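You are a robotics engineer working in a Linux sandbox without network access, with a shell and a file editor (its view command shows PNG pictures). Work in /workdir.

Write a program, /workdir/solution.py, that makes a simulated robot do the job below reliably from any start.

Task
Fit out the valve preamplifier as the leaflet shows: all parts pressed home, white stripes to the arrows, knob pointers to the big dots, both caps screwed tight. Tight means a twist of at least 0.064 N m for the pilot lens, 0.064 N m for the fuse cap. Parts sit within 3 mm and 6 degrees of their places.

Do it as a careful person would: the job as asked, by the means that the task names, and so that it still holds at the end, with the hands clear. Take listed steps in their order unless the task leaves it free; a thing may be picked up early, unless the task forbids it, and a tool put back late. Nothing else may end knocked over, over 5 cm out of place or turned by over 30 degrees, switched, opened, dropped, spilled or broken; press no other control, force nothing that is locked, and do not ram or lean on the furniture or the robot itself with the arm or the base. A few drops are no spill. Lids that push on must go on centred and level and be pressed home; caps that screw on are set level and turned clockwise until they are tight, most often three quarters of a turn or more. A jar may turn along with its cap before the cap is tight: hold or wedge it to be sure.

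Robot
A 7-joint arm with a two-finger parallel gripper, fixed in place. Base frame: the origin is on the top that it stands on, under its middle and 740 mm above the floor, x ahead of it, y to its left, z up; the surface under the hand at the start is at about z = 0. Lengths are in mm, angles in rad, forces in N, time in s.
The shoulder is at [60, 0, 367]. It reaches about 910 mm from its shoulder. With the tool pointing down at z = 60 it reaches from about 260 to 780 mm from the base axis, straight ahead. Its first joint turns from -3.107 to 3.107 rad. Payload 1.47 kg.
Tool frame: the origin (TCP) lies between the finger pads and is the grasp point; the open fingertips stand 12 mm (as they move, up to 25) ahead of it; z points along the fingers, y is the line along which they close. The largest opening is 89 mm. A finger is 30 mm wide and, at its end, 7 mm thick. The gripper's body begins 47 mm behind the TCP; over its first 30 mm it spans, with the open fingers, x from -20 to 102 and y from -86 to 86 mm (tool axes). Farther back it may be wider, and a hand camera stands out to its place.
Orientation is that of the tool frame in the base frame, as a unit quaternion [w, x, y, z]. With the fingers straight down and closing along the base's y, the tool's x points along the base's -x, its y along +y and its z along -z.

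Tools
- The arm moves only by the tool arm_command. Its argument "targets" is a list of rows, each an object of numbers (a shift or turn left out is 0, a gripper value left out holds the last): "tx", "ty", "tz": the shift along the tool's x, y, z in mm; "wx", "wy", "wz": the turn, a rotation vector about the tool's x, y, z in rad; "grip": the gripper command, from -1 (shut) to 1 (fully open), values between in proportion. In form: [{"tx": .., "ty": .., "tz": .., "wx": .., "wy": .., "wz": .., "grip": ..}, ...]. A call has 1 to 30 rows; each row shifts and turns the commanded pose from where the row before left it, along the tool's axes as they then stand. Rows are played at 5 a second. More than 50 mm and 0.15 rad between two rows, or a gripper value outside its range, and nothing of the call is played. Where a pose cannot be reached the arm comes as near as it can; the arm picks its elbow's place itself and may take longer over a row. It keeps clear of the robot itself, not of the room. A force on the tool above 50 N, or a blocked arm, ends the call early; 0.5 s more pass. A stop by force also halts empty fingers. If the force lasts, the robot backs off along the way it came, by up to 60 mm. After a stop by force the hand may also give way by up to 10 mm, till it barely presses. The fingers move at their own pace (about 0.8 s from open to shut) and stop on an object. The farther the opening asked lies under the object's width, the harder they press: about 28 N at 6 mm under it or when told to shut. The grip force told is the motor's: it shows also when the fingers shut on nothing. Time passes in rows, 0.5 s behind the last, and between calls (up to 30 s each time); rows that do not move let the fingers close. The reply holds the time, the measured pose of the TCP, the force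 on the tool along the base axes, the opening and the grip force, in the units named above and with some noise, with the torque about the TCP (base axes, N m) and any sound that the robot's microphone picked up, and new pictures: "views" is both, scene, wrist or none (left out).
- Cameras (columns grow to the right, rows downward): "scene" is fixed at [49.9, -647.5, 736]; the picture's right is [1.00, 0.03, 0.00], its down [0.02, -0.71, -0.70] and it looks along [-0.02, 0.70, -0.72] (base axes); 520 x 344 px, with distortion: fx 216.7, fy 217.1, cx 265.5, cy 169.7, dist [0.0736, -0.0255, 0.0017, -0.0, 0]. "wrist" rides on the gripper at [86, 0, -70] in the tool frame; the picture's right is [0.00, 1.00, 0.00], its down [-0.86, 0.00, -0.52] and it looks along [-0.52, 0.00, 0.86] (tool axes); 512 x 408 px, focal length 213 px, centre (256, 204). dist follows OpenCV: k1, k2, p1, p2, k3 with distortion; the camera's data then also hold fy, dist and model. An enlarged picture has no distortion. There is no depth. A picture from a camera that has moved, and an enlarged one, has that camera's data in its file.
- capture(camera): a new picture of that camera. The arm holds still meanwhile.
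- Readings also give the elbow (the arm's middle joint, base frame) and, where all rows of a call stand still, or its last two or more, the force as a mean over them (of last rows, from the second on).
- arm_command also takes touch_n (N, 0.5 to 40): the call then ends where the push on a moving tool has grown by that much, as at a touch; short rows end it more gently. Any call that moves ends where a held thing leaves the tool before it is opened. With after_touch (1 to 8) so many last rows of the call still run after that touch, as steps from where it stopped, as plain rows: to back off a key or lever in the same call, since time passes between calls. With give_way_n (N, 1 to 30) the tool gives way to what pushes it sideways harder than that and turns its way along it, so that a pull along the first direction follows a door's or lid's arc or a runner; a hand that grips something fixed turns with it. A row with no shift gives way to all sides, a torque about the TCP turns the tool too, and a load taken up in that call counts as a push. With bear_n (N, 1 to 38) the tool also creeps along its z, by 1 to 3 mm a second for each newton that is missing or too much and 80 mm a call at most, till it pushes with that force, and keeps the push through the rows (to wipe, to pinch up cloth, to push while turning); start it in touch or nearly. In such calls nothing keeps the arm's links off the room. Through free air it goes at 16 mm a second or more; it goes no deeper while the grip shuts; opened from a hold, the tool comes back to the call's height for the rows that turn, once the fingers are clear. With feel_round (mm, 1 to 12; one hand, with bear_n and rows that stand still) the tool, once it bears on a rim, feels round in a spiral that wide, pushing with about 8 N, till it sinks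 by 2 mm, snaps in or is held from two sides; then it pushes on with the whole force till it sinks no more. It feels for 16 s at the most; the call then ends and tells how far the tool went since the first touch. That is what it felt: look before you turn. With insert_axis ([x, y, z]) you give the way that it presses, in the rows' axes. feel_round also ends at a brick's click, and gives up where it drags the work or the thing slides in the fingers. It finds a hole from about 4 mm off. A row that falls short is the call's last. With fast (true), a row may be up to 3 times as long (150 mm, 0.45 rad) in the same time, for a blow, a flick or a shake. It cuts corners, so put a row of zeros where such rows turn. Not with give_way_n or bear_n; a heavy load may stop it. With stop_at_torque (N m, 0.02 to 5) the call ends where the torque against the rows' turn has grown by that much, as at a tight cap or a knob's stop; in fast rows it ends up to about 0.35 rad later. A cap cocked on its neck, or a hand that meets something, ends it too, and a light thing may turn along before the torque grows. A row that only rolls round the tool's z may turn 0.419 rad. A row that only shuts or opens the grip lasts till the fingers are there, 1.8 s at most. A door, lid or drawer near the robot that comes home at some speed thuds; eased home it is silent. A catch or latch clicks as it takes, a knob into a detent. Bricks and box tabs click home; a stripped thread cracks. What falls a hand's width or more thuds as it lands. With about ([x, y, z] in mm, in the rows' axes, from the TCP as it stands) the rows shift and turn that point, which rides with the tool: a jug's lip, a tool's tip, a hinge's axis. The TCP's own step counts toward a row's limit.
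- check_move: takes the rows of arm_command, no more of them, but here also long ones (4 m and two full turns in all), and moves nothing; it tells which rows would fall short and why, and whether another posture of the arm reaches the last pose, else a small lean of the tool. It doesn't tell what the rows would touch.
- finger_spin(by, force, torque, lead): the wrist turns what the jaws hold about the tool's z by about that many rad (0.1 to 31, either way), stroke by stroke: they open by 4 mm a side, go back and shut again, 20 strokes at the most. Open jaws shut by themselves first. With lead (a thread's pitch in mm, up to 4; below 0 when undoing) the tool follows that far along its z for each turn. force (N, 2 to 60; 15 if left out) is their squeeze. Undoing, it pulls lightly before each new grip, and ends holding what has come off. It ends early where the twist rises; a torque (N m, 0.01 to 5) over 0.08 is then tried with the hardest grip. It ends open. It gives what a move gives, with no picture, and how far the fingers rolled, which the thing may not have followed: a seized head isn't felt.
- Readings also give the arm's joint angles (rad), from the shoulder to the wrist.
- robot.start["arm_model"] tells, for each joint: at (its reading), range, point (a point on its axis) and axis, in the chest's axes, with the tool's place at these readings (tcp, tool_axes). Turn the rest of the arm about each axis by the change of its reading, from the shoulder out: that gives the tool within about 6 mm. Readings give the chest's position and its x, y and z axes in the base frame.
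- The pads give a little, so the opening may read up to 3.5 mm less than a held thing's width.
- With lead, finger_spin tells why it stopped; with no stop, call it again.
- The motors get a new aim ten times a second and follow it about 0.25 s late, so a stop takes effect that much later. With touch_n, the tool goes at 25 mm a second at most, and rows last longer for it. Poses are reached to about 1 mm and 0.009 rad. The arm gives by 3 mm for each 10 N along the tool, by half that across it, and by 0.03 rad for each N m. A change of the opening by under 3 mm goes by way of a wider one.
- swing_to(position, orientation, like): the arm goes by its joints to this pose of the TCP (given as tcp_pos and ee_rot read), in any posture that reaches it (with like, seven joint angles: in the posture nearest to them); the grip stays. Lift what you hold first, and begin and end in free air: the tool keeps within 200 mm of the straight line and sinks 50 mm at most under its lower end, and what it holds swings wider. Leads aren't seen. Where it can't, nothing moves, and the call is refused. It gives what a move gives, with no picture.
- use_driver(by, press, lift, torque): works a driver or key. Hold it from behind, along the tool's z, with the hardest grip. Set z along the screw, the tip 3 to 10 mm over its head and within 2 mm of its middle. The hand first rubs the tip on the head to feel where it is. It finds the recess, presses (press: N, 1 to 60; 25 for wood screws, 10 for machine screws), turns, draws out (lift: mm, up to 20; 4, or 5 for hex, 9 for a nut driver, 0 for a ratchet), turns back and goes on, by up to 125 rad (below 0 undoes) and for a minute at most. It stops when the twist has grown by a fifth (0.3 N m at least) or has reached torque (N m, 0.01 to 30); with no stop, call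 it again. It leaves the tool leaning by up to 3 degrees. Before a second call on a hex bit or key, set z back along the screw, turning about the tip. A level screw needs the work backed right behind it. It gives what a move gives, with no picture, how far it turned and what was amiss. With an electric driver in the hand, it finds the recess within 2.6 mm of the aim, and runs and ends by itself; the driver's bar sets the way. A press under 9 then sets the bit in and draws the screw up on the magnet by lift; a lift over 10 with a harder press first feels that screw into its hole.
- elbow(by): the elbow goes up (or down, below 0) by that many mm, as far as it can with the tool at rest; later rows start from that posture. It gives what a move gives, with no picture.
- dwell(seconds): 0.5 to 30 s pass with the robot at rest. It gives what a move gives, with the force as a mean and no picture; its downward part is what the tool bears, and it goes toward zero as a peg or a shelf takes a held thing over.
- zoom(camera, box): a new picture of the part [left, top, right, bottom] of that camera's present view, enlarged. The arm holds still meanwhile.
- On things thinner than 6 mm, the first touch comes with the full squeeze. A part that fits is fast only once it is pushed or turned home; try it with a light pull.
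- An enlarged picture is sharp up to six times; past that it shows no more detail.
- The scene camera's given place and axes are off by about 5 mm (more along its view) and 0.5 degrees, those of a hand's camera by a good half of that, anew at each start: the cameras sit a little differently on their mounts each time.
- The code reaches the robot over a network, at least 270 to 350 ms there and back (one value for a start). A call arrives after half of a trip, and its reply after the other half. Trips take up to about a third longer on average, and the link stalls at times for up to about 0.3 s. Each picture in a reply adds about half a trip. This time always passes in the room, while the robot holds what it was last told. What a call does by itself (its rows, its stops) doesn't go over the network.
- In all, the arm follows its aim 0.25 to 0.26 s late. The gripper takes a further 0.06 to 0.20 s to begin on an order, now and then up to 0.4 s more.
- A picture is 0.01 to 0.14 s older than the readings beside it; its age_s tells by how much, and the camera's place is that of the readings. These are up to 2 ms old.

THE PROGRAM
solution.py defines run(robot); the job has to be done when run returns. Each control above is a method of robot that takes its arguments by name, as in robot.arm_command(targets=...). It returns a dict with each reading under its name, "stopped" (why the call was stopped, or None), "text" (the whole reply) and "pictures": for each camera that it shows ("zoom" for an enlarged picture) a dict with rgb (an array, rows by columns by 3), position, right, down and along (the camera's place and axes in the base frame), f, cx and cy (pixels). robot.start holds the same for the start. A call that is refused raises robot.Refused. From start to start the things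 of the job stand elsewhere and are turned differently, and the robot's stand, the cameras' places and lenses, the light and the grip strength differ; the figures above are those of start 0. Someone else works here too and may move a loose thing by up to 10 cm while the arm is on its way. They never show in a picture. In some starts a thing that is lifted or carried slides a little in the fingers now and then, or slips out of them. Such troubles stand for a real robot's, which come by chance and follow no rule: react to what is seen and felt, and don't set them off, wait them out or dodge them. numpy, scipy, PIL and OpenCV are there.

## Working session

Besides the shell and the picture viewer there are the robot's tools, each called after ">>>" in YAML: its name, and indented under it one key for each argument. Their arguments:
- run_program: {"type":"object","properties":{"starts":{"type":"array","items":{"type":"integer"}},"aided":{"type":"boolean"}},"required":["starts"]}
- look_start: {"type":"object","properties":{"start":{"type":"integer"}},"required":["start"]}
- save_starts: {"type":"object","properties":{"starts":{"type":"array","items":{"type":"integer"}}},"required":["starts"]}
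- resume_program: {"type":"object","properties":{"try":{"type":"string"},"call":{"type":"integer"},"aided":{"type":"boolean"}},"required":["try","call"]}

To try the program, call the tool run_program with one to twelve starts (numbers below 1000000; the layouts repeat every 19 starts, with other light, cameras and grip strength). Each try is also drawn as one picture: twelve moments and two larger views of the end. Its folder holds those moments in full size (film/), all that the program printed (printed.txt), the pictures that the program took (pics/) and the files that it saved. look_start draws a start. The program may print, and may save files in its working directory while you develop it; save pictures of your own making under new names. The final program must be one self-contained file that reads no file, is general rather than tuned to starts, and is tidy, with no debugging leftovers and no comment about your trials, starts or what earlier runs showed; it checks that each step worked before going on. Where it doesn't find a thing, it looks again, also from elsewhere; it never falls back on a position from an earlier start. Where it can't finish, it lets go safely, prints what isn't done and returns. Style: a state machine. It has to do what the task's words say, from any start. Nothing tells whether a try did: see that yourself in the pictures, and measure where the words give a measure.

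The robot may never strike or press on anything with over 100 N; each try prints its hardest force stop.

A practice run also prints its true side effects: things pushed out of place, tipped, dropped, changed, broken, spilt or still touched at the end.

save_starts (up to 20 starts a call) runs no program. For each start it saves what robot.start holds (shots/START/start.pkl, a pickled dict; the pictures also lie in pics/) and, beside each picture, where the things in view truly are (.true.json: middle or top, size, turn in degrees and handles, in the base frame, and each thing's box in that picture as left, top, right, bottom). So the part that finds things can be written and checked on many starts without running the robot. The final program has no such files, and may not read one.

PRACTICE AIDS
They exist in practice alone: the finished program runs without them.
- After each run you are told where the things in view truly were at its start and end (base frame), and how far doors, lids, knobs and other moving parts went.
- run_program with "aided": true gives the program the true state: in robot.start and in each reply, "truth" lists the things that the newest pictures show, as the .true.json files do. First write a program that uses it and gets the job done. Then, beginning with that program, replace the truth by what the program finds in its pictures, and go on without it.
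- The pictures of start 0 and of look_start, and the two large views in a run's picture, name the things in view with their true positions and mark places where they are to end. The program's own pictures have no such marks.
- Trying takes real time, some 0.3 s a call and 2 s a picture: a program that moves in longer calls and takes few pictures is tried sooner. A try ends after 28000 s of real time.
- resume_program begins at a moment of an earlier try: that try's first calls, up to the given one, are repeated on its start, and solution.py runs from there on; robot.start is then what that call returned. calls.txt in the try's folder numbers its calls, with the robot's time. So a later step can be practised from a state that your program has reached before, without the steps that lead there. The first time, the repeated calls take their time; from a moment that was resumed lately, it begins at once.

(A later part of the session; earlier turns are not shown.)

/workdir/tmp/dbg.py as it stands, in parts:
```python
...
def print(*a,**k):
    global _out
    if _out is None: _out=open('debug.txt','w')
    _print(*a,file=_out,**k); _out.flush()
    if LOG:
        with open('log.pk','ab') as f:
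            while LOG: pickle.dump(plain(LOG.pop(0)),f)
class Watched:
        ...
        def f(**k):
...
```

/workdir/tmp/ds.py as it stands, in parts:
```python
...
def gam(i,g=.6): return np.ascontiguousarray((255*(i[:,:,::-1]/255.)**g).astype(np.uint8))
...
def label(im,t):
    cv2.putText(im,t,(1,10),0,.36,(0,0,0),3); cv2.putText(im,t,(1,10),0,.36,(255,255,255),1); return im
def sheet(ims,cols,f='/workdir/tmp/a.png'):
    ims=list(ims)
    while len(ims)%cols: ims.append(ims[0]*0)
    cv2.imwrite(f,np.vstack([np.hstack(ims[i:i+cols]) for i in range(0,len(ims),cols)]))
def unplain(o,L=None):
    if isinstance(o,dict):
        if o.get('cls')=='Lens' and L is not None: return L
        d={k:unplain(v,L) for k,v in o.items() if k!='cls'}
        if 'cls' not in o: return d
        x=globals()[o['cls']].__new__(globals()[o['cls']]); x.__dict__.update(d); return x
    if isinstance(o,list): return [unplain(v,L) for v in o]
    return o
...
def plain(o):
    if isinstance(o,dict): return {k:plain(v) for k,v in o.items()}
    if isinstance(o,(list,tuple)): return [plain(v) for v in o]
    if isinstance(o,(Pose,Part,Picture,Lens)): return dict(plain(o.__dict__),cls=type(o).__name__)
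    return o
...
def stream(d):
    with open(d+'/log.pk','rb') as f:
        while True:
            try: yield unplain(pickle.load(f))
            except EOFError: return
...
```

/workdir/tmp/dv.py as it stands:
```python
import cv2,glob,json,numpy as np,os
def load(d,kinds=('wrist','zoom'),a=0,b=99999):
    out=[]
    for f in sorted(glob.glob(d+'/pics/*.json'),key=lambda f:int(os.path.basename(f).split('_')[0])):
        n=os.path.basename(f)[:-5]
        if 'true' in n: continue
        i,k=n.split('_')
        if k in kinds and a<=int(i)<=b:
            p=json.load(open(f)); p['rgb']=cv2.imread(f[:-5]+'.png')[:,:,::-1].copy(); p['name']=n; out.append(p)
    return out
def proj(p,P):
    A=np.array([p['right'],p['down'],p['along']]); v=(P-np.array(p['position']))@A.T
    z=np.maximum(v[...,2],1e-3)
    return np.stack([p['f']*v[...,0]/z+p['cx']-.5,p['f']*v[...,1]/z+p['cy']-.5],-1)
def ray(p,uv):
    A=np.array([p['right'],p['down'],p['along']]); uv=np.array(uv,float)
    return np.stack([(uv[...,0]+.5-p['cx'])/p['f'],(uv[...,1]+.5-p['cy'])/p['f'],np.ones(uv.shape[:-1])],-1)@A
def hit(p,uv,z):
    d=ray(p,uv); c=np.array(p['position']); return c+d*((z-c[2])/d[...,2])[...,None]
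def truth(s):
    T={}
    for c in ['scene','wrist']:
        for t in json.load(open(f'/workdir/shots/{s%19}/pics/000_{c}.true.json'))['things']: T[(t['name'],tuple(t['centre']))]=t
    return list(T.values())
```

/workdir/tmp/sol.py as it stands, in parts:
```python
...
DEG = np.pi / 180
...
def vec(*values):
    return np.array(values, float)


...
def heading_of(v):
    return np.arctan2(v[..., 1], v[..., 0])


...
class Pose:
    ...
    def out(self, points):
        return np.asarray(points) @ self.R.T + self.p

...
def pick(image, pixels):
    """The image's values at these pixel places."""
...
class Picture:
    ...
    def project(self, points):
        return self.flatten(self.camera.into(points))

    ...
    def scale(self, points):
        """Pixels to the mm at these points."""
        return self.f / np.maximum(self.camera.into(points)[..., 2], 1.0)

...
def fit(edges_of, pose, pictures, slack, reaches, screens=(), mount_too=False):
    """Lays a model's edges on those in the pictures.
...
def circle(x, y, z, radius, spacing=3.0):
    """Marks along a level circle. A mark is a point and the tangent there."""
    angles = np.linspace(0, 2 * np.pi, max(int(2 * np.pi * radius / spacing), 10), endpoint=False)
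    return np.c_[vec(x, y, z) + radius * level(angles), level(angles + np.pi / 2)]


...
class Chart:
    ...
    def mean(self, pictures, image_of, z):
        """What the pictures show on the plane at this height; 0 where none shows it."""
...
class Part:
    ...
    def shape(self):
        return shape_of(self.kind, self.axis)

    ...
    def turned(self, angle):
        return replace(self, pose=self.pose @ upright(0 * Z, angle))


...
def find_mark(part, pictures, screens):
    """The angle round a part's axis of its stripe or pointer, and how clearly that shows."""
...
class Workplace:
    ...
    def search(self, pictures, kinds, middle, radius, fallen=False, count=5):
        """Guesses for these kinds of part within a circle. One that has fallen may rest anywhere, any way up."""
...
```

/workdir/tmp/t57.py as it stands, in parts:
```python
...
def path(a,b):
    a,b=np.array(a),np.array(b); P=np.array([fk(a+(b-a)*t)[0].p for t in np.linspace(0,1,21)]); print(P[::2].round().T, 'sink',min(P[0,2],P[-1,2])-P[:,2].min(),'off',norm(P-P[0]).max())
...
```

```bash
cd /workdir; cat > tmp/t90.py <<'E'
import re,glob,sys
for d in sorted(glob.glob('runs/%s_start*'%sys.argv[1])):
    seat=None; out={}
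    for l in open(d+'/debug.txt'):
        m=re.search(r'== (.*) t \d+',l)
        if m: seat=m[1]
        m=re.search(r'seated: share (\S+) \[(.*?)\] mark (\S+) (\S+)',l)
        if m: out.setdefault(seat,[]).append((float(m[3]),float(m[4])))
    print(d[-3:], ' | '.join(','.join('%.1f'%a if c>0 else '-' for a,c in v) for k,v in out.items() if 'valve' in k or 'rect' in k or 'transf' in k))
    print('     knobs', ' | '.join(','.join('%.1f'%a if c>0 else '-' for a,c in v) for k,v in out.items() if 'knob' in k))
E
python3 tmp/t90.py 031; cat tmp/dbg.py; ls -la runs/031_start253/log.pk
```

```text
247 -,0.6 | -,0.1 | -,0.2 | 0.3 | 2.2 | -,0.2 | -,0.8 | 0.5
     knobs 4.9,2.8 | 2.9 | 3.3,2.4 | 2.6
249 -,1.6 | -,1.7 | -,1.2 | 0.7 | 0.4 | 0.2 | -,0.5 | -,1.6
     knobs 1.5 | 1.4 | 0.3 | 1.3
253 -,0.9 | -,1.3 | -,1.4 | 3.5,3.0 | -,1.0 | -,1.2 | -,1.6 | 1.7
     knobs 2.1 | 2.3 | 1.6 | 3.2,1.9
254 -,0.2 | -,0.2 | -,0.8 | 0.3 | 0.2 | -,1.6 | -,0.4 | -,0.5
     knobs 0.9 | 3.0,1.5 | 1.0 | 1.8
256 1.1 | 1.1 | -,0.7 | 0.1 | -,1.9 | -,0.3 | -,1.3 | -,0.5
     knobs 3.1,0.1 | 4.1,3.1,2.3 | 1.5 | 1.6
258 -,0.2 | 1.0 | -,0.4 | -,0.5 | -,0.9 | 1.4 | 0.3 | 0.2
     knobs 0.3 | 11.4,11.3,11.2,1.4 | 0.5 | 6.6,7.5,5.7,0.9
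259 -,0.4 | 1.8 | -,1.0 | -,2.3 | -,1.0 | -,3.8,2.1 | 0.2 | -,1.2
     knobs 0.2 | 3.6,2.4 | 2.0 | 2.3
262 -,1.4 | -,0.6 | -,0.7 | 1.1 | -,0.6 | 0.1 | 2.8 | -,0.0
     knobs 1.2 | 2.1 | 1.9 | 1.7
263 -,1.2 | -,1.2 | -,0.8 | -,0.6 | 0.8 | 1.4 | -,0.6 | 0.4
     knobs 0.2 | 2.7 | 0.2 | 1.3
264 -,0.3 | -,0.2 | -,0.4 | -,0.4 | -,2.5 | -,0.7 | -,1.6 | -,1.3
     knobs 1.1 | 2.7 | 1.6 | 0.9


import pickle,time,traceback
LIMIT=[5400,3200]; LOG=[]; TRUTH=[None]
np.set_printoptions(suppress=True,legacy='1.25')
def plain(o):
    if isinstance(o,dict): return {k:plain(v) for k,v in o.items()}
    if isinstance(o,(list,tuple)): return [plain(v) for v in o]
    if isinstance(o,(Pose,Part,Picture,Lens)): return dict(plain(o.__dict__),cls=type(o).__name__)
    return o
def world_of(w):
    return dict(chassis=w.chassis.pose,rack=w.rack and w.rack.pose,stand=w.stand and w.stand.pose,leaflet=w.leaflet,guesses=list(w.guesses),bare=w.bare,bench=w.bench,fitted=[SEATS.index(s) for s in w.fitted])
def off_truth(part):
    T=[t for t in TRUTH[0] or [] if 'centre' in t and abs(max(t['size'])-max(part.shape.height,2*part.shape.radius))<2.6]
    if not T: return ''
    t=min(T,key=lambda t:norm(t['centre']-part.middle)); yaw=heading_of(part.pose.R[:,0])/DEG+(-90 if 'knob' in part.kind else 90)
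    return 'TRUE%s tilt %d/%d'%((t['centre']-part.middle).round(1),t.get('tilt',-1),round(angle_between(part.axis,Z)/DEG))+(' yaw %.1f'%((t['yaw']-yaw+180)%360-180) if part.shape.mark and part.stands else '')
_out=None; _print=print
def print(*a,**k):
    global _out
    if _out is None: _out=open('debug.txt','w')
    _print(*a,file=_out,**k); _out.flush()
    if LOG:
        with open('log.pk','ab') as f:
            while LOG: pickle.dump(plain(LOG.pop(0)),f)
class Watched:
    def __init__(s,robot): s.robot=robot; s.start=robot.start; s.Refused=robot.Refused; s.t0=time.time(); s.n=0; s.t=0; s.text=open('texts.txt','w')
    def __getattr__(s,name):
        def f(**k):
            s.n+=1
            if time.time()-s.t0>LIMIT[0] or s.t>LIMIT[1]: raise RuntimeError('watchdog')
            r=getattr(s.robot,name)(**k)
            s.t=r.get('t') or s.t
            if r.get('truth') is not None: TRUTH[0]=r['truth']
            t=r['text']; extra=[l for l in t.split('\n') if not l.startswith(('t:','tcp_pos','ee_rot','ft_force','moment','width','grip_force','joint angles','elbow','chest','mean force'))]
            s.text.write('%d %s %s %s %s %s %s | %s\n'%(s.n,name,r.get('t'),r.get('tcp_pos'),r.get('ft_force'),r.get('width'),r.get('joint angles'),' '.join(extra)[:400])); s.text.flush()
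            return r
        return f
def run(robot):
    job=Job(Watched(robot))
    try: job.run()
    except Exception:
        print(traceback.format_exc()); _print(traceback.format_exc()[-300:])
    _print('fitted',len(job.place.fitted),'t',job.arm.reply['t'],'cpu %.0f'%time.process_time(),'MB',__import__('resource').getrusage(0).ru_maxrss//1024)
-rw-r--r-- 1 agent agent 95424354 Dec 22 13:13 runs/031_start253/log.pk
```

View /workdir/runs/031_start253/film.png

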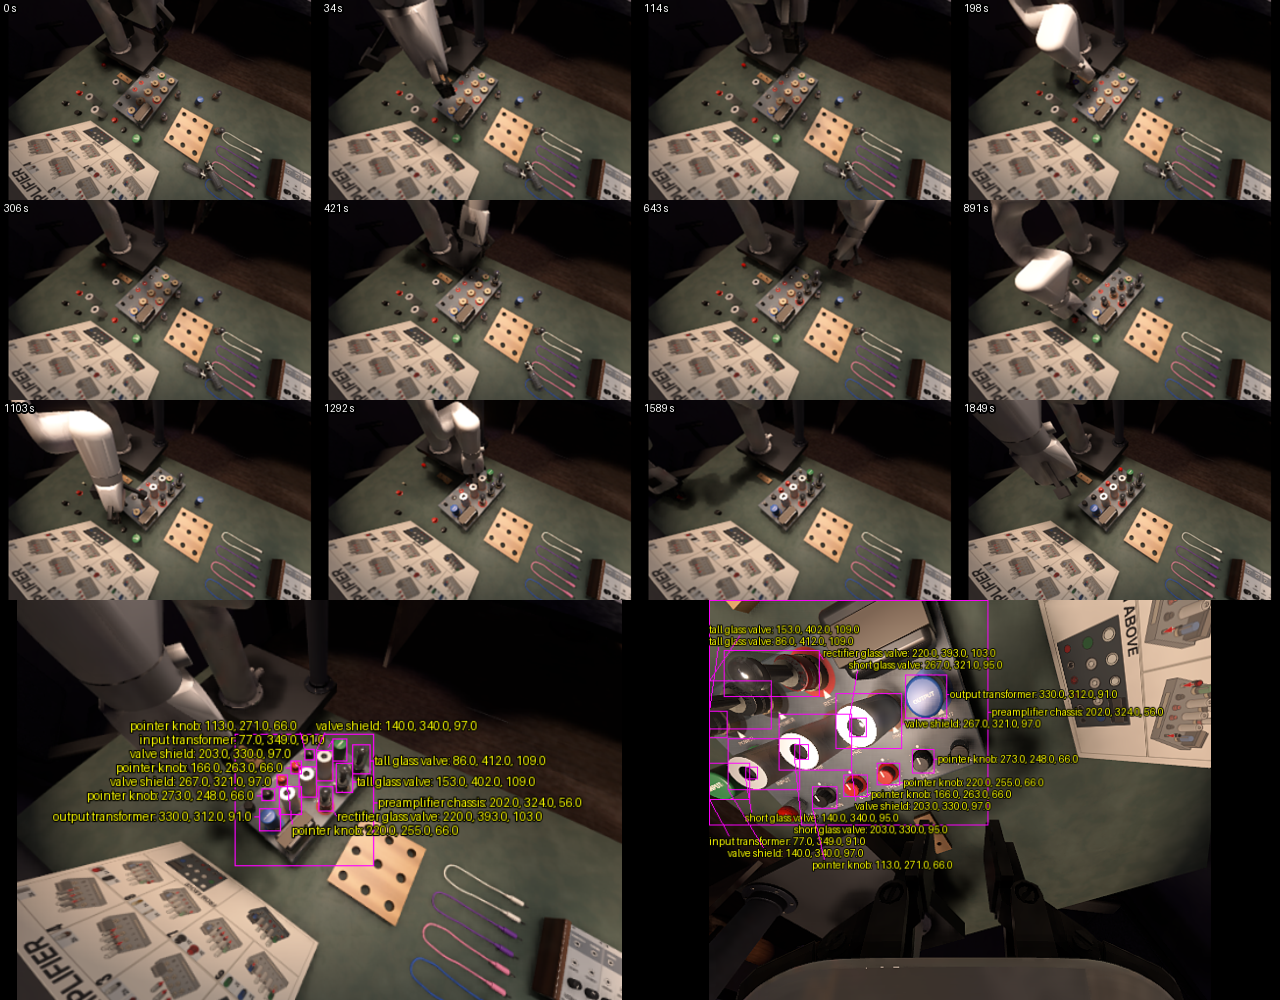

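```bash
cd /workdir; ls -laS runs/*/log.pk | awk '{print $5, $9}' | head -40 | tr '\n' ';'; echo; grep -ln "log.pk" tmp/*.py | tail -8; sed -n 1,40p tmp/lg.py 2>/dev/null; grep -n "knob" src/30_parts.py
```

```text
117419771 runs/031_start247/log.pk;112401481 runs/031_start264/log.pk;111806198 runs/031_start256/log.pk;109225546 runs/031_start263/log.pk;107973605 runs/031_start258/log.pk;104208310 runs/031_start259/log.pk;101069564 runs/031_start254/log.pk;100441508 runs/031_start249/log.pk;97304030 runs/031_start262/log.pk;95424354 runs/031_start253/log.pk;40613050 runs/025_start68/log.pk;40609169 runs/025_start87/log.pk;36508938 runs/030_start226/log.pk;33934144 runs/028_start190/log.pk;32108998 runs/030_start221/log.pk;32104287 runs/030_start218/log.pk;29014063 runs/028_start205/log.pk;28472263 runs/030_start214/log.pk;26340920 runs/021_start57/log.pk;25827166 runs/030_start220/log.pk;24487258 runs/019_start3/log.pk;23933820 runs/030_start211/log.pk;23924543 runs/024_start82/log.pk;20159280 runs/025_start73/log.pk;8841300 runs/025_start82/log.pk;7586557 runs/025_start93/log.pk;4442816 runs/025_start74/log.pk;
tmp/dbg.py
tmp/ds.py
tmp/e11d.py
tmp/e5.py
tmp/x1d.py
tmp/x2d.py
tmp/x3d.py
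117:def knob(colour, top):
133:    "black knob": knob("black", "gloss"),
134:    "red knob": knob("red", "pink"),
```

```bash
cd /workdir; cat src/20_vision.py
```

```text
# ------------------------------------------------------------------ pictures

# Each paint's tint and its spread: red and blue against green, and brightness, all as logarithms.
PAINTS = {
    "black": ((0.08, -0.04, -1.3), (0.14, 0.15, 0.75)), "smoke": ((0.09, 0.08, -0.2), (0.08, 0.09, 0.7)),
    "gloss": ((0.12, 0.06, -0.1), (0.11, 0.12, 1.0)), "steel": ((0.02, 0.16, 0.7), (0.12, 0.12, 0.6)),
    "red": ((1.15, -0.15, -0.7), (0.45, 0.22, 1.0)), "pink": ((0.6, 0.06, 0.2), (0.55, 0.16, 0.8)),
    "brown": ((0.47, -0.29, -0.65), (0.16, 0.17, 0.6)), "brass": ((0.16, -0.68, -0.9), (0.12, 0.27, 0.7)),
    "green": ((-0.52, -0.33, -0.3), (0.24, 0.2, 1.0)), "blue": ((-0.27, 0.55, -0.2), (0.22, 0.2, 1.0)),
    "cream": ((0.04, 0.04, 0.6), (0.13, 0.16, 0.5)), "mirror": ((0.05, -0.08, -0.4), (0.2, 0.2, 0.9)),
    "ebony": ((0.14, -0.06, -1.0), (0.18, 0.2, 0.9)), "wood": ((0.25, -0.3, 0.6), (0.2, 0.22, 0.6)),
    "glass": ((0.2, -0.15, -0.1), (0.3, 0.3, 1.0)),
}
MIRRORS = ("mirror", "glass")


class Lens:
    """How the wrist camera really sits on its mount, and the tint that it gives the bench."""

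    def __init__(self):
        self.error = np.zeros(6)
        self.bench_tint = vec(-0.05, -0.25)

    def pose(self, step=0.0):
        error = self.error + step
        return Pose(error[:3], turn(error[3:]))


def pick(image, pixels):
    """The image's values at these pixel places."""
    flat = np.clip(pixels.reshape(-1, 2), -9, 30000).astype(np.float32)
    count = len(flat)
    flat = np.concatenate([flat, np.zeros((1024 - count % 1024, 2), np.float32)]).reshape(-1, 1024, 2)
    values = cv2.remap(image, flat, None, cv2.INTER_LINEAR, borderMode=cv2.BORDER_REPLICATE)
    return values.reshape((-1,) + image.shape[2:])[:count].reshape(pixels.shape[:-1] + image.shape[2:])


def blurred(image, sigma):
    return cv2.GaussianBlur(image, (0, 0), sigma)


class Picture:
    """One picture of the wrist camera."""

    def __init__(self, data, lens, opening):
        self.rgb = np.ascontiguousarray(data["rgb"])
        self.lens = lens
        axes = np.column_stack([data["right"], data["down"], data["along"]])
        self.told = Pose(data["position"], Rotation.from_matrix(axes).as_matrix())
        self.f = float(data["f"])
        self.middle = vec(data["cx"], data["cy"]) - 0.5
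        self.size = vec(*self.rgb.shape[1::-1])
        self.opening = opening

    def reduced(self, point, scale):
        """A copy with at most so many pixels to the mm at this point."""
        share, copied = min(scale / self.scale(point), 1.0), copy(self)
        copied.rgb = cv2.resize(self.rgb, None, fx=share, fy=share, interpolation=cv2.INTER_AREA)
        copied.f, copied.middle, copied.size = self.f * share, (self.middle + 0.5) * share - 0.5, vec(*copied.rgb.shape[1::-1])
        return copied

    @property
    def camera(self):
        return self.told @ self.lens.pose()

    @property
    def matrix(self):
        """Takes a way from the camera to its pixel, in homogeneous form."""
        return np.array([[self.f, 0, self.middle[0]], [0, self.f, self.middle[1]], [0, 0, 1]]) @ self.camera.R.T

    def flatten(self, local):
        return self.f * local[..., :2] / np.maximum(local[..., 2:], 1e-3) + self.middle

    def project(self, points):
        return self.flatten(self.camera.into(points))

    def normals(self, points, tangents):
        """Where these edge points show, and the edges' normals in the picture."""
        pixels = self.project(points)
        along = unit(self.project(points + 0.05 * tangents) - pixels)
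        return pixels, along[..., ::-1] * vec(1, -1)

    def scale(self, points):
        """Pixels to the mm at these points."""
        return self.f / np.maximum(self.camera.into(points)[..., 2], 1.0)

    def inside(self, pixels, margin=1.0):
        return np.all((pixels >= margin) & (pixels <= self.size - 1 - margin), -1)

    def free(self):
        """1 where the hand leaves the view free, 0 where it does not and along the border."""
        mask = np.zeros(self.rgb.shape[:2], np.float32)
        mask[2:-2, 2:-2] = 1
        camera = Pose(LENS_PLACE, LENS_AXES) @ self.lens.pose()
        for solid in finger_solids(self.opening) + [PALM]:
            corners = camera.into(solid.skin(999))
            corners = np.clip(self.flatten(corners[corners[:, 2] > 5]), -9999, 9999)
            cv2.fillConvexPoly(mask, cv2.convexHull(np.round(corners).astype(np.int32)), 0)
        return mask

    def tones(self, blur=0.8):
        """The picture on a scale on which a step counts alike in light and in shade."""
        return blurred(np.log(self.rgb.astype(np.float32) + 12), blur)

    def edges(self, spread):
        """Sharp edges as vectors of twice their normal's angle, spread over so many pixels."""
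        tones = self.tones()
        tones -= blurred(tones, 4)
        dx, dy = (cv2.Sobel(tones, cv2.CV_32F, *order, scale=1 / 8) for order in ((1, 0), (0, 1)))
        thin = cv2.Canny((1000 * dx).astype(np.int16), (1000 * dy).astype(np.int16), 8, 14, L2gradient=True) > 0
        xx, xy, yy = (cv2.transform(product, np.ones((1, 3))) for product in (dx * dx, dx * dy, dy * dy))
        weight = thin * self.free() / (xx + yy + 0.04 ** 2)
        field = blurred(cv2.merge([(xx - yy) * weight, 2 * xy * weight]), spread) * np.float32(2.5 * spread)
        return field / np.maximum(np.hypot(field[..., :1], field[..., 1:]), 1)

    def tints(self):
        """Red and blue against green, counted from the bench's tint, and brightness against the surroundings."""
        red, green, blue = cv2.split(blurred(np.log(self.rgb.astype(np.float32) + 4), 0.7))
        light = (red + green + blue) / 3
        around = cv2.medianBlur(cv2.resize(40 * light, (64, 51), interpolation=cv2.INTER_AREA).astype(np.uint8), 21)
        around = cv2.resize(around.astype(np.float32) / 40, light.shape[::-1])
        bench_red, bench_blue = self.lens.bench_tint.astype(np.float32)
        return cv2.merge([red - green - bench_red, blue - green - bench_blue, light - around])


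def likeness(tints, paint):
    tint, width = np.float32(PAINTS[paint])
    return np.exp(-0.5 * cv2.transform(((tints - tint) / width) ** 2, np.ones((1, 3))))


def strangeness(tints):
    """Near 1 where a tint is not that of the bench, lit or in shade."""
    red, blue, light = cv2.split(tints)
    off = (red / np.where(red < 0, 0.12, 0.06)) ** 2 + (blue / 0.07) ** 2 + (np.maximum(np.abs(light) - 0.8, 0) / 0.3) ** 2
    return (1 - np.exp(-0.5 * off)).astype(np.float32)


def nearest_edges(tones, pixels, normals, reach):
    """How far along its normal each pixel place is from a strong edge, and that edge's strength."""
    steps = np.arange(-np.ceil(reach) - 1, np.ceil(reach) + 1.01, 0.5)
    along = normals[:, ::-1] * vec(-1, 1)
    line = pixels[:, None] + steps[None, :, None] * normals[:, None]
    profile = sum(pick(tones, line + k * along[:, None]) for k in (-1.5, 0, 1.5)) / 3
    slope = norm(profile[:, 2:] - profile[:, :-2])
    steps = steps[1:-1]
    before, here, after = slope[:, :-2], slope[:, 1:-1], slope[:, 2:]
    peaks = np.where((here >= before) & (here > after), here, 0)
    best = np.argmax(np.sqrt(np.minimum(peaks, 0.25)) * np.exp(-0.5 * (1.5 * steps[1:-1] / reach) ** 2), 1)
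    rows = np.arange(len(pixels))
    a, b, c = before[rows, best], here[rows, best], after[rows, best]
    offsets = steps[1:-1][best] + 0.25 * np.clip((a - c) / np.minimum(a - 2 * b + c, -1e-6), -1, 1)
    return offsets, peaks[rows, best]


def fit(edges_of, pose, pictures, slack, reaches, screens=(), mount_too=False):
    """Lays a model's edges on those in the pictures.

    edges_of(eye) gives points and tangents in the model's frame; slack tells how far each of the six
    parts of the pose may be off; reaches, how many mm to search in each round. It gives the pose and
    the share of the edges that met one in a picture. With mount_too, the camera's mount is fitted too.
    """
    start, lens = pose, pictures[0].lens
    slack = np.r_[slack, (8, 8, 8, 0.01, 0.01, 0.01) if mount_too else np.zeros(6)] + 1e-7
    views = [(picture, picture.tones(), picture.free()) for picture in pictures]
    share = 0.0
    for reach in reaches:
        slopes, misses, weights, widths = [], [], [], []
        for picture, tones, free in views:
            camera = picture.camera
            points, tangents = edges_of(pose.into(camera.p))
            points, tangents = pose.out(points), tangents @ pose.R.T
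            pixels, normals = picture.normals(points, tangents)
            seen = (pick(free, pixels) > 0.99) & ~hidden(points, camera.p, screens)
            if seen.sum() < 6:
                continue
            points, pixels, normals = points[seen], pixels[seen], normals[seen]
            scale = np.median(picture.scale(points))
            width = max(reach * scale, 2.0)
            offsets, strengths = nearest_edges(tones, pixels, normals, width)
            local = camera.into(points)
            pull = np.c_[normals, -np.sum(normals * local[:, :2], 1) / local[:, 2]] * picture.f / local[:, 2:]
            push = pull @ camera.R.T
            slopes.append(np.c_[push, np.cross(points - pose.p, push), -pull, -np.cross(local, pull)])
            misses.append(offsets)
            weights.append(strengths ** 2 / (strengths ** 2 + 0.05 ** 2) / (0.5 + (0.3 * scale) ** 2))
            widths.append(np.c_[np.full(len(offsets), width), strengths])
        if not slopes:
            return pose, 0.0
        slopes, misses, weights, widths = map(np.concatenate, (slopes, misses, weights, widths))
        drift = np.r_[pose.p - start.p, rotvec_of(pose.R @ start.R.T), lens.error if mount_too else np.zeros(6)]
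        step = np.zeros(12)
        for _ in range(5):
            trust = 0.1 * weights / (1 + (3 * (misses - slopes @ step) / widths[:, 0]) ** 2) ** 2
            step = np.linalg.solve(slopes.T @ (trust[:, None] * slopes) + np.diag(slack ** -2.0),
                                   slopes.T @ (trust * misses) - drift / slack ** 2)
        pose = pose.nudged(step[:6])
        lens.error = lens.error + step[6:] * mount_too
        share = np.mean((np.abs(misses - slopes @ step) < widths[:, 0] / 2) & (widths[:, 1] > 0.04))
    return pose, share
```

```bash
cd /workdir; sed -n 112,124p src/30_parts.py; grep -n "def " tmp/ds.py; sed -n '/^def records/,/^def /p;/^def revive/,/^def /p;/^def stream/,/^def /p' tmp/ds.py | head -50
```

```text
                 [(16, 13.5), (17.4, 25), (17, 69.6)],
                 [((17.4, 25), (17.4, 69), colour), ((16, 70), (0, 70), colour), ((16, 13.5), (16, 25), "black")],
                 [(17.4, 25, 68)], ((17.4, 28), (17.4, 66), 4.2))


def knob(colour, top):
    return Shape([(0, 0), (14.4, 0), (14.4, 1.2), (11, 2.8), (10.6, 19.5), (9.8, 20.3), (0, 20.3)],
                 [(14.4, 1.2), (10.2, 20)],
                 [((14.4, 1.3), (11, 2.9), colour), ((11, 3), (10.6, 19.5), colour), ((9.8, 20.3), (0, 20.3), top)],
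                 [(11, 4, 19.5), (14.4, -2, 4)], ((9.2, 20.3), (3.5, 20.3), 2.0))


SHAPES = {
6:def rundir(s): return glob.glob(f'/workdir/runs/01[34]_start{s}')[0]
7:def survey(s,cal=True):
11:def things(s):
18:def chassis_true(s):
20:def gam(i,g=.6): return np.ascontiguousarray((255*(i[:,:,::-1]/255.)**g).astype(np.uint8))
22:def crop(part,P,k=0,size=110,scr=(),draw=True):
32:def label(im,t):
34:def sheet(ims,cols,f='/workdir/tmp/a.png'):
38:def unplain(o,L=None):
46:def logof(d):
51:def plain(o):
56:def place_of(q):
61:def cached(s): return place_of(unplain(pickle.load(open(f'/workdir/tmp/world{s}.pk','rb'))))
62:def stream(d):
67:def overlay(pic,part,size=200,pose=None):
def stream(d):
    with open(d+'/log.pk','rb') as f:
        while True:
            try: yield unplain(pickle.load(f))
            except EOFError: return
def overlay(pic,part,size=200,pose=None):
```

```bash
cd /workdir; cat > tmp/t91.py <<'E'
import sys; sys.path.insert(0,'tmp')
from ds import *
out=[]
for s in (247,249,253,254,256,258,259,262,263,264):
    for r in stream(f'runs/031_start{s}'):
        if r[0] in('seated','hover') and 'knob' in r[1].kind: out.append((s,r[0],r[1],r[2]))
pickle.dump(plain(out),open('tmp/knobs.pk','wb')); print(len(out))
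E
OMP_NUM_THREADS=1 python3 tmp/t91.py; head -5 tmp/ds.py; cat > tmp/t92.py <<'E'
import sys; sys.path.insert(0,'tmp')
from ds import *
K=unplain(pickle.load(open('tmp/knobs.pk','rb')))
ims=[]
for s,w,part,P in K:
    if w=='seated' and s in (253,256,247):
        pose,_=fit(part.shape.edges,part.pose,P,vec(.7,.7,6,.002,.002,0),(2,1))
        for pic in P:
            q=fit(part.shape.edges,pose,[pic],vec(1,1,1,.002,.002,0),(1,.6,.4))[0]
            g=np.linspace(-13,13,156); pts=q.out(np.stack(list(np.meshgrid(g,-g))+[np.full((156,156),20.3)],-1))
            im=gam(pick(pic.rgb,pic.project(pts)))
            cv2.circle(im,(78,78),int(9.8*6),(0,255,0),1); cv2.line(im,(78,78),(90,78),(0,255,0),1); cv2.line(im,(144,78),(156,78),(0,255,0),1)
            label(im,'%d %.1f s%.1f'%(s,find_mark(replace(part,pose=pose),[pic],[])[0]/DEG,pic.scale(part.middle))); ims.append(im)
sheet(ims,7)
E
OMP_NUM_THREADS=1 python3 tmp/t92.py
```

```text
91
import sys; sys.path.insert(0,'/workdir/tmp')
from dv import load, truth
from sol import *
import pickle,glob,time,os
np.set_printoptions(precision=2,suppress=True,legacy='1.25',linewidth=200)
```

View /workdir/tmp/a.png

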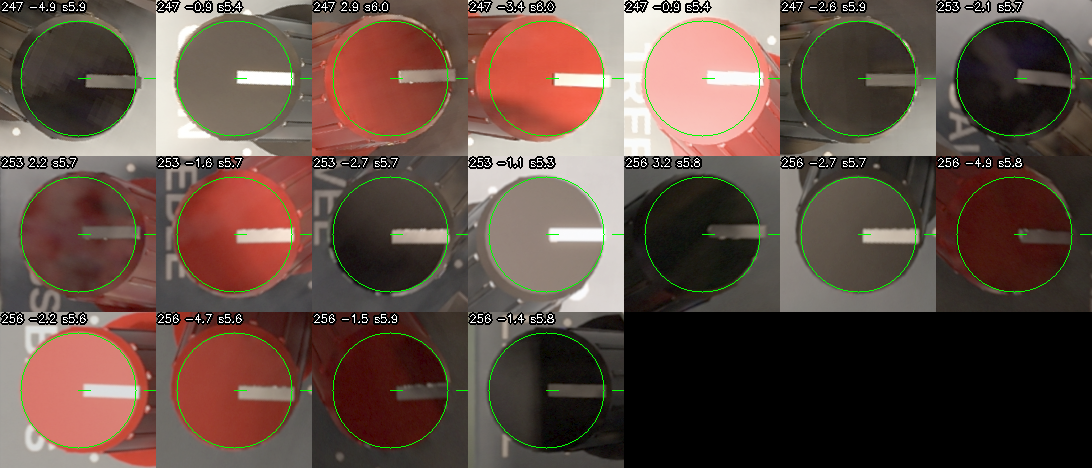

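```bash
cd /workdir; cat > tmp/t93.py <<'E'
import sys; sys.path.insert(0,'tmp')
from ds import *
K=unplain(pickle.load(open('tmp/knobs.pk','rb')))
E=np.array([(r,s,20.6) for r in np.linspace(2.3,9.5,30) for s in (-1.1,1.1)]); T=np.tile(X,(len(E),1))
A=[];B=[]
for s,w,part,P in K:
    pose=fit(part.shape.edges,part.pose,P,vec(.7,.7,6,.002,.002,0),(2,1))[0] if w=='seated' else part.pose
    part=replace(part,pose=pose)
    a,c=find_mark(part,P,[]); q=part.turned(a).pose
    old=[find_mark(part,[p],[]) for p in P]
    new=[fit(lambda e:(E,T),q,[p],vec(2,2,0,0,0,1),(0.9,0.5,0.4)) for p in P]
    n=[(heading_of(pose.R.T@f.R[:,0])/DEG,sh) for f,sh in new]
    go=[x/DEG for x,c in old if c>.3 and abs(x)<.3]; gn=[x for x,sh in n if sh>.75]
    if len(go)>1: A.append(np.std(go,ddof=1))
    if len(gn)>1: B.append(np.std(gn,ddof=1))
    if (w=='seated' and s in(247,253,256,258)) or (len(gn)>1 and np.ptp(gn)>2) or len(gn)<len(P): print(s,w,'all %.1f'%(a/DEG),'old',['%.1f'%(x/DEG) for x,c in old],'new',['%.1f/%.2f'%x for x in n])
print(np.sqrt(np.mean(np.square(A))),np.sqrt(np.mean(np.square(B))),len(A),len(B))
E
OMP_NUM_THREADS=1 python3 tmp/t93.py | tr -d "'"
```

```text
247 seated all -2.9 old [-4.9, -0.9] new [-1.9/1.00, -2.0/1.00]
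247 seated all 2.9 old [2.9] new [2.4/1.00]
247 seated all -2.4 old [-3.4, -0.9] new [-2.2/1.00, -1.3/1.00]
247 hover all -2.8 old [4.2, -6.4, -2.9] new [-0.1/0.93, -3.9/1.00, -3.2/1.00]
247 seated all -2.6 old [-2.6] new [-0.9/1.00]
249 hover all -1.4 old [-1.5, 1.4, -4.0] new [-2.0/0.95, -0.9/0.50, -1.0/1.00]
249 hover all -0.0 old [0.0, -0.1, 0.0] new [-0.2/0.87, 0.2/1.00, 0.8/0.08]
249 hover all 0.3 old [1.3, -1.8, 0.8] new [1.8/1.00, 2.7/0.50, 3.1/1.00]
253 hover all 0.9 old [-1.1, 1.2, 2.4] new [3.6/0.67, -0.2/0.50, 0.2/0.78]
253 seated all -2.1 old [-2.1] new [-5.5/1.00]
253 hover all 1.0 old [0.0, 0.0, 2.9] new [-1.1/1.00, -0.5/0.65, -1.1/1.00]
253 seated all 2.2 old [2.2] new [0.1/1.00]
253 seated all -1.6 old [-1.6] new [0.4/1.00]
253 hover all -1.5 old [-1.6, 3.2, -2.7] new [-1.5/0.58, -0.5/0.50, -1.0/0.82]
253 seated all -1.9 old [-2.7, -1.1] new [-0.9/0.90, -0.5/1.00]
256 hover all -0.4 old [-0.6, 0.5, -1.2] new [-0.6/1.00, -0.8/0.50, -1.1/1.00]
256 seated all 0.1 old [3.2, -2.7] new [-0.0/1.00, -1.9/0.95]
256 hover all 1.2 old [-3.1, 3.2, 1.7] new [0.8/0.50, 0.9/0.50, 0.9/1.00]
256 seated all -4.0 old [-4.9, -2.2, -4.7] new [-3.2/1.00, -2.2/1.00, -2.6/0.97]
256 hover all -2.0 old [-4.1, 1.8, -9.7] new [-0.2/1.00, 0.2/0.50, -1.0/1.00]
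256 seated all -1.5 old [-1.5] new [0.5/0.87]
256 hover all 0.8 old [-2.3, 1.8, 2.6] new [-2.2/0.87, 0.0/0.57, -0.4/0.73]
256 seated all -1.4 old [-1.4] new [-1.1/1.00]
258 seated all 0.3 old [0.3] new [-0.5/1.00]
258 seated all -11.6 old [-11.4, -11.2, -12.2] new [-11.2/0.98, -10.7/1.00, -10.9/1.00]
258 hover all 1.7 old [-2.4, 3.1, 2.5] new [0.5/1.00, 3.0/1.00, 1.9/1.00]
258 seated all 1.3 old [1.3] new [0.0/1.00]
258 seated all -0.5 old [-0.5] new [-2.7/1.00]
258 hover all -0.5 old [-0.3, 0.3, -2.4] new [-0.9/1.00, -0.1/1.00, -0.6/0.75]
258 seated all 5.8 old [7.2, 4.4, 5.7] new [5.8/1.00, 6.0/1.00, 6.3/1.00]
258 hover all -0.5 old [-0.7, 0.8, -1.5] new [-1.7/1.00, -1.7/0.50, -2.3/1.00]
258 seated all -0.9 old [-0.9] new [-1.7/1.00]
259 hover all 0.1 old [-1.0, 1.2, 0.1] new [-0.8/0.57, -1.1/0.50, -0.7/1.00]
259 hover all -1.0 old [-0.8, 0.8, -3.4] new [-0.6/1.00, -1.5/0.65, -3.6/0.78]
259 hover all -1.1 old [1.7, -1.7, -2.8] new [0.2/0.93, 0.6/0.85, -2.5/1.00]
259 hover all 0.7 old [0.8, -0.8, 2.3] new [0.3/1.00, 0.2/0.58, 0.4/1.00]
259 hover all -0.8 old [1.3, -1.3, -2.4] new [2.4/1.00, -1.3/0.72, -2.1/0.62]
259 seated all -2.3 old [-2.3] new [2.9/0.62]
263 hover all 0.0 old [0.8, -0.8, -72.9] new [0.0/1.00, -0.7/1.00, -0.1/0.00]
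2.1025859915990206 0.6855347054221902 58 52
```

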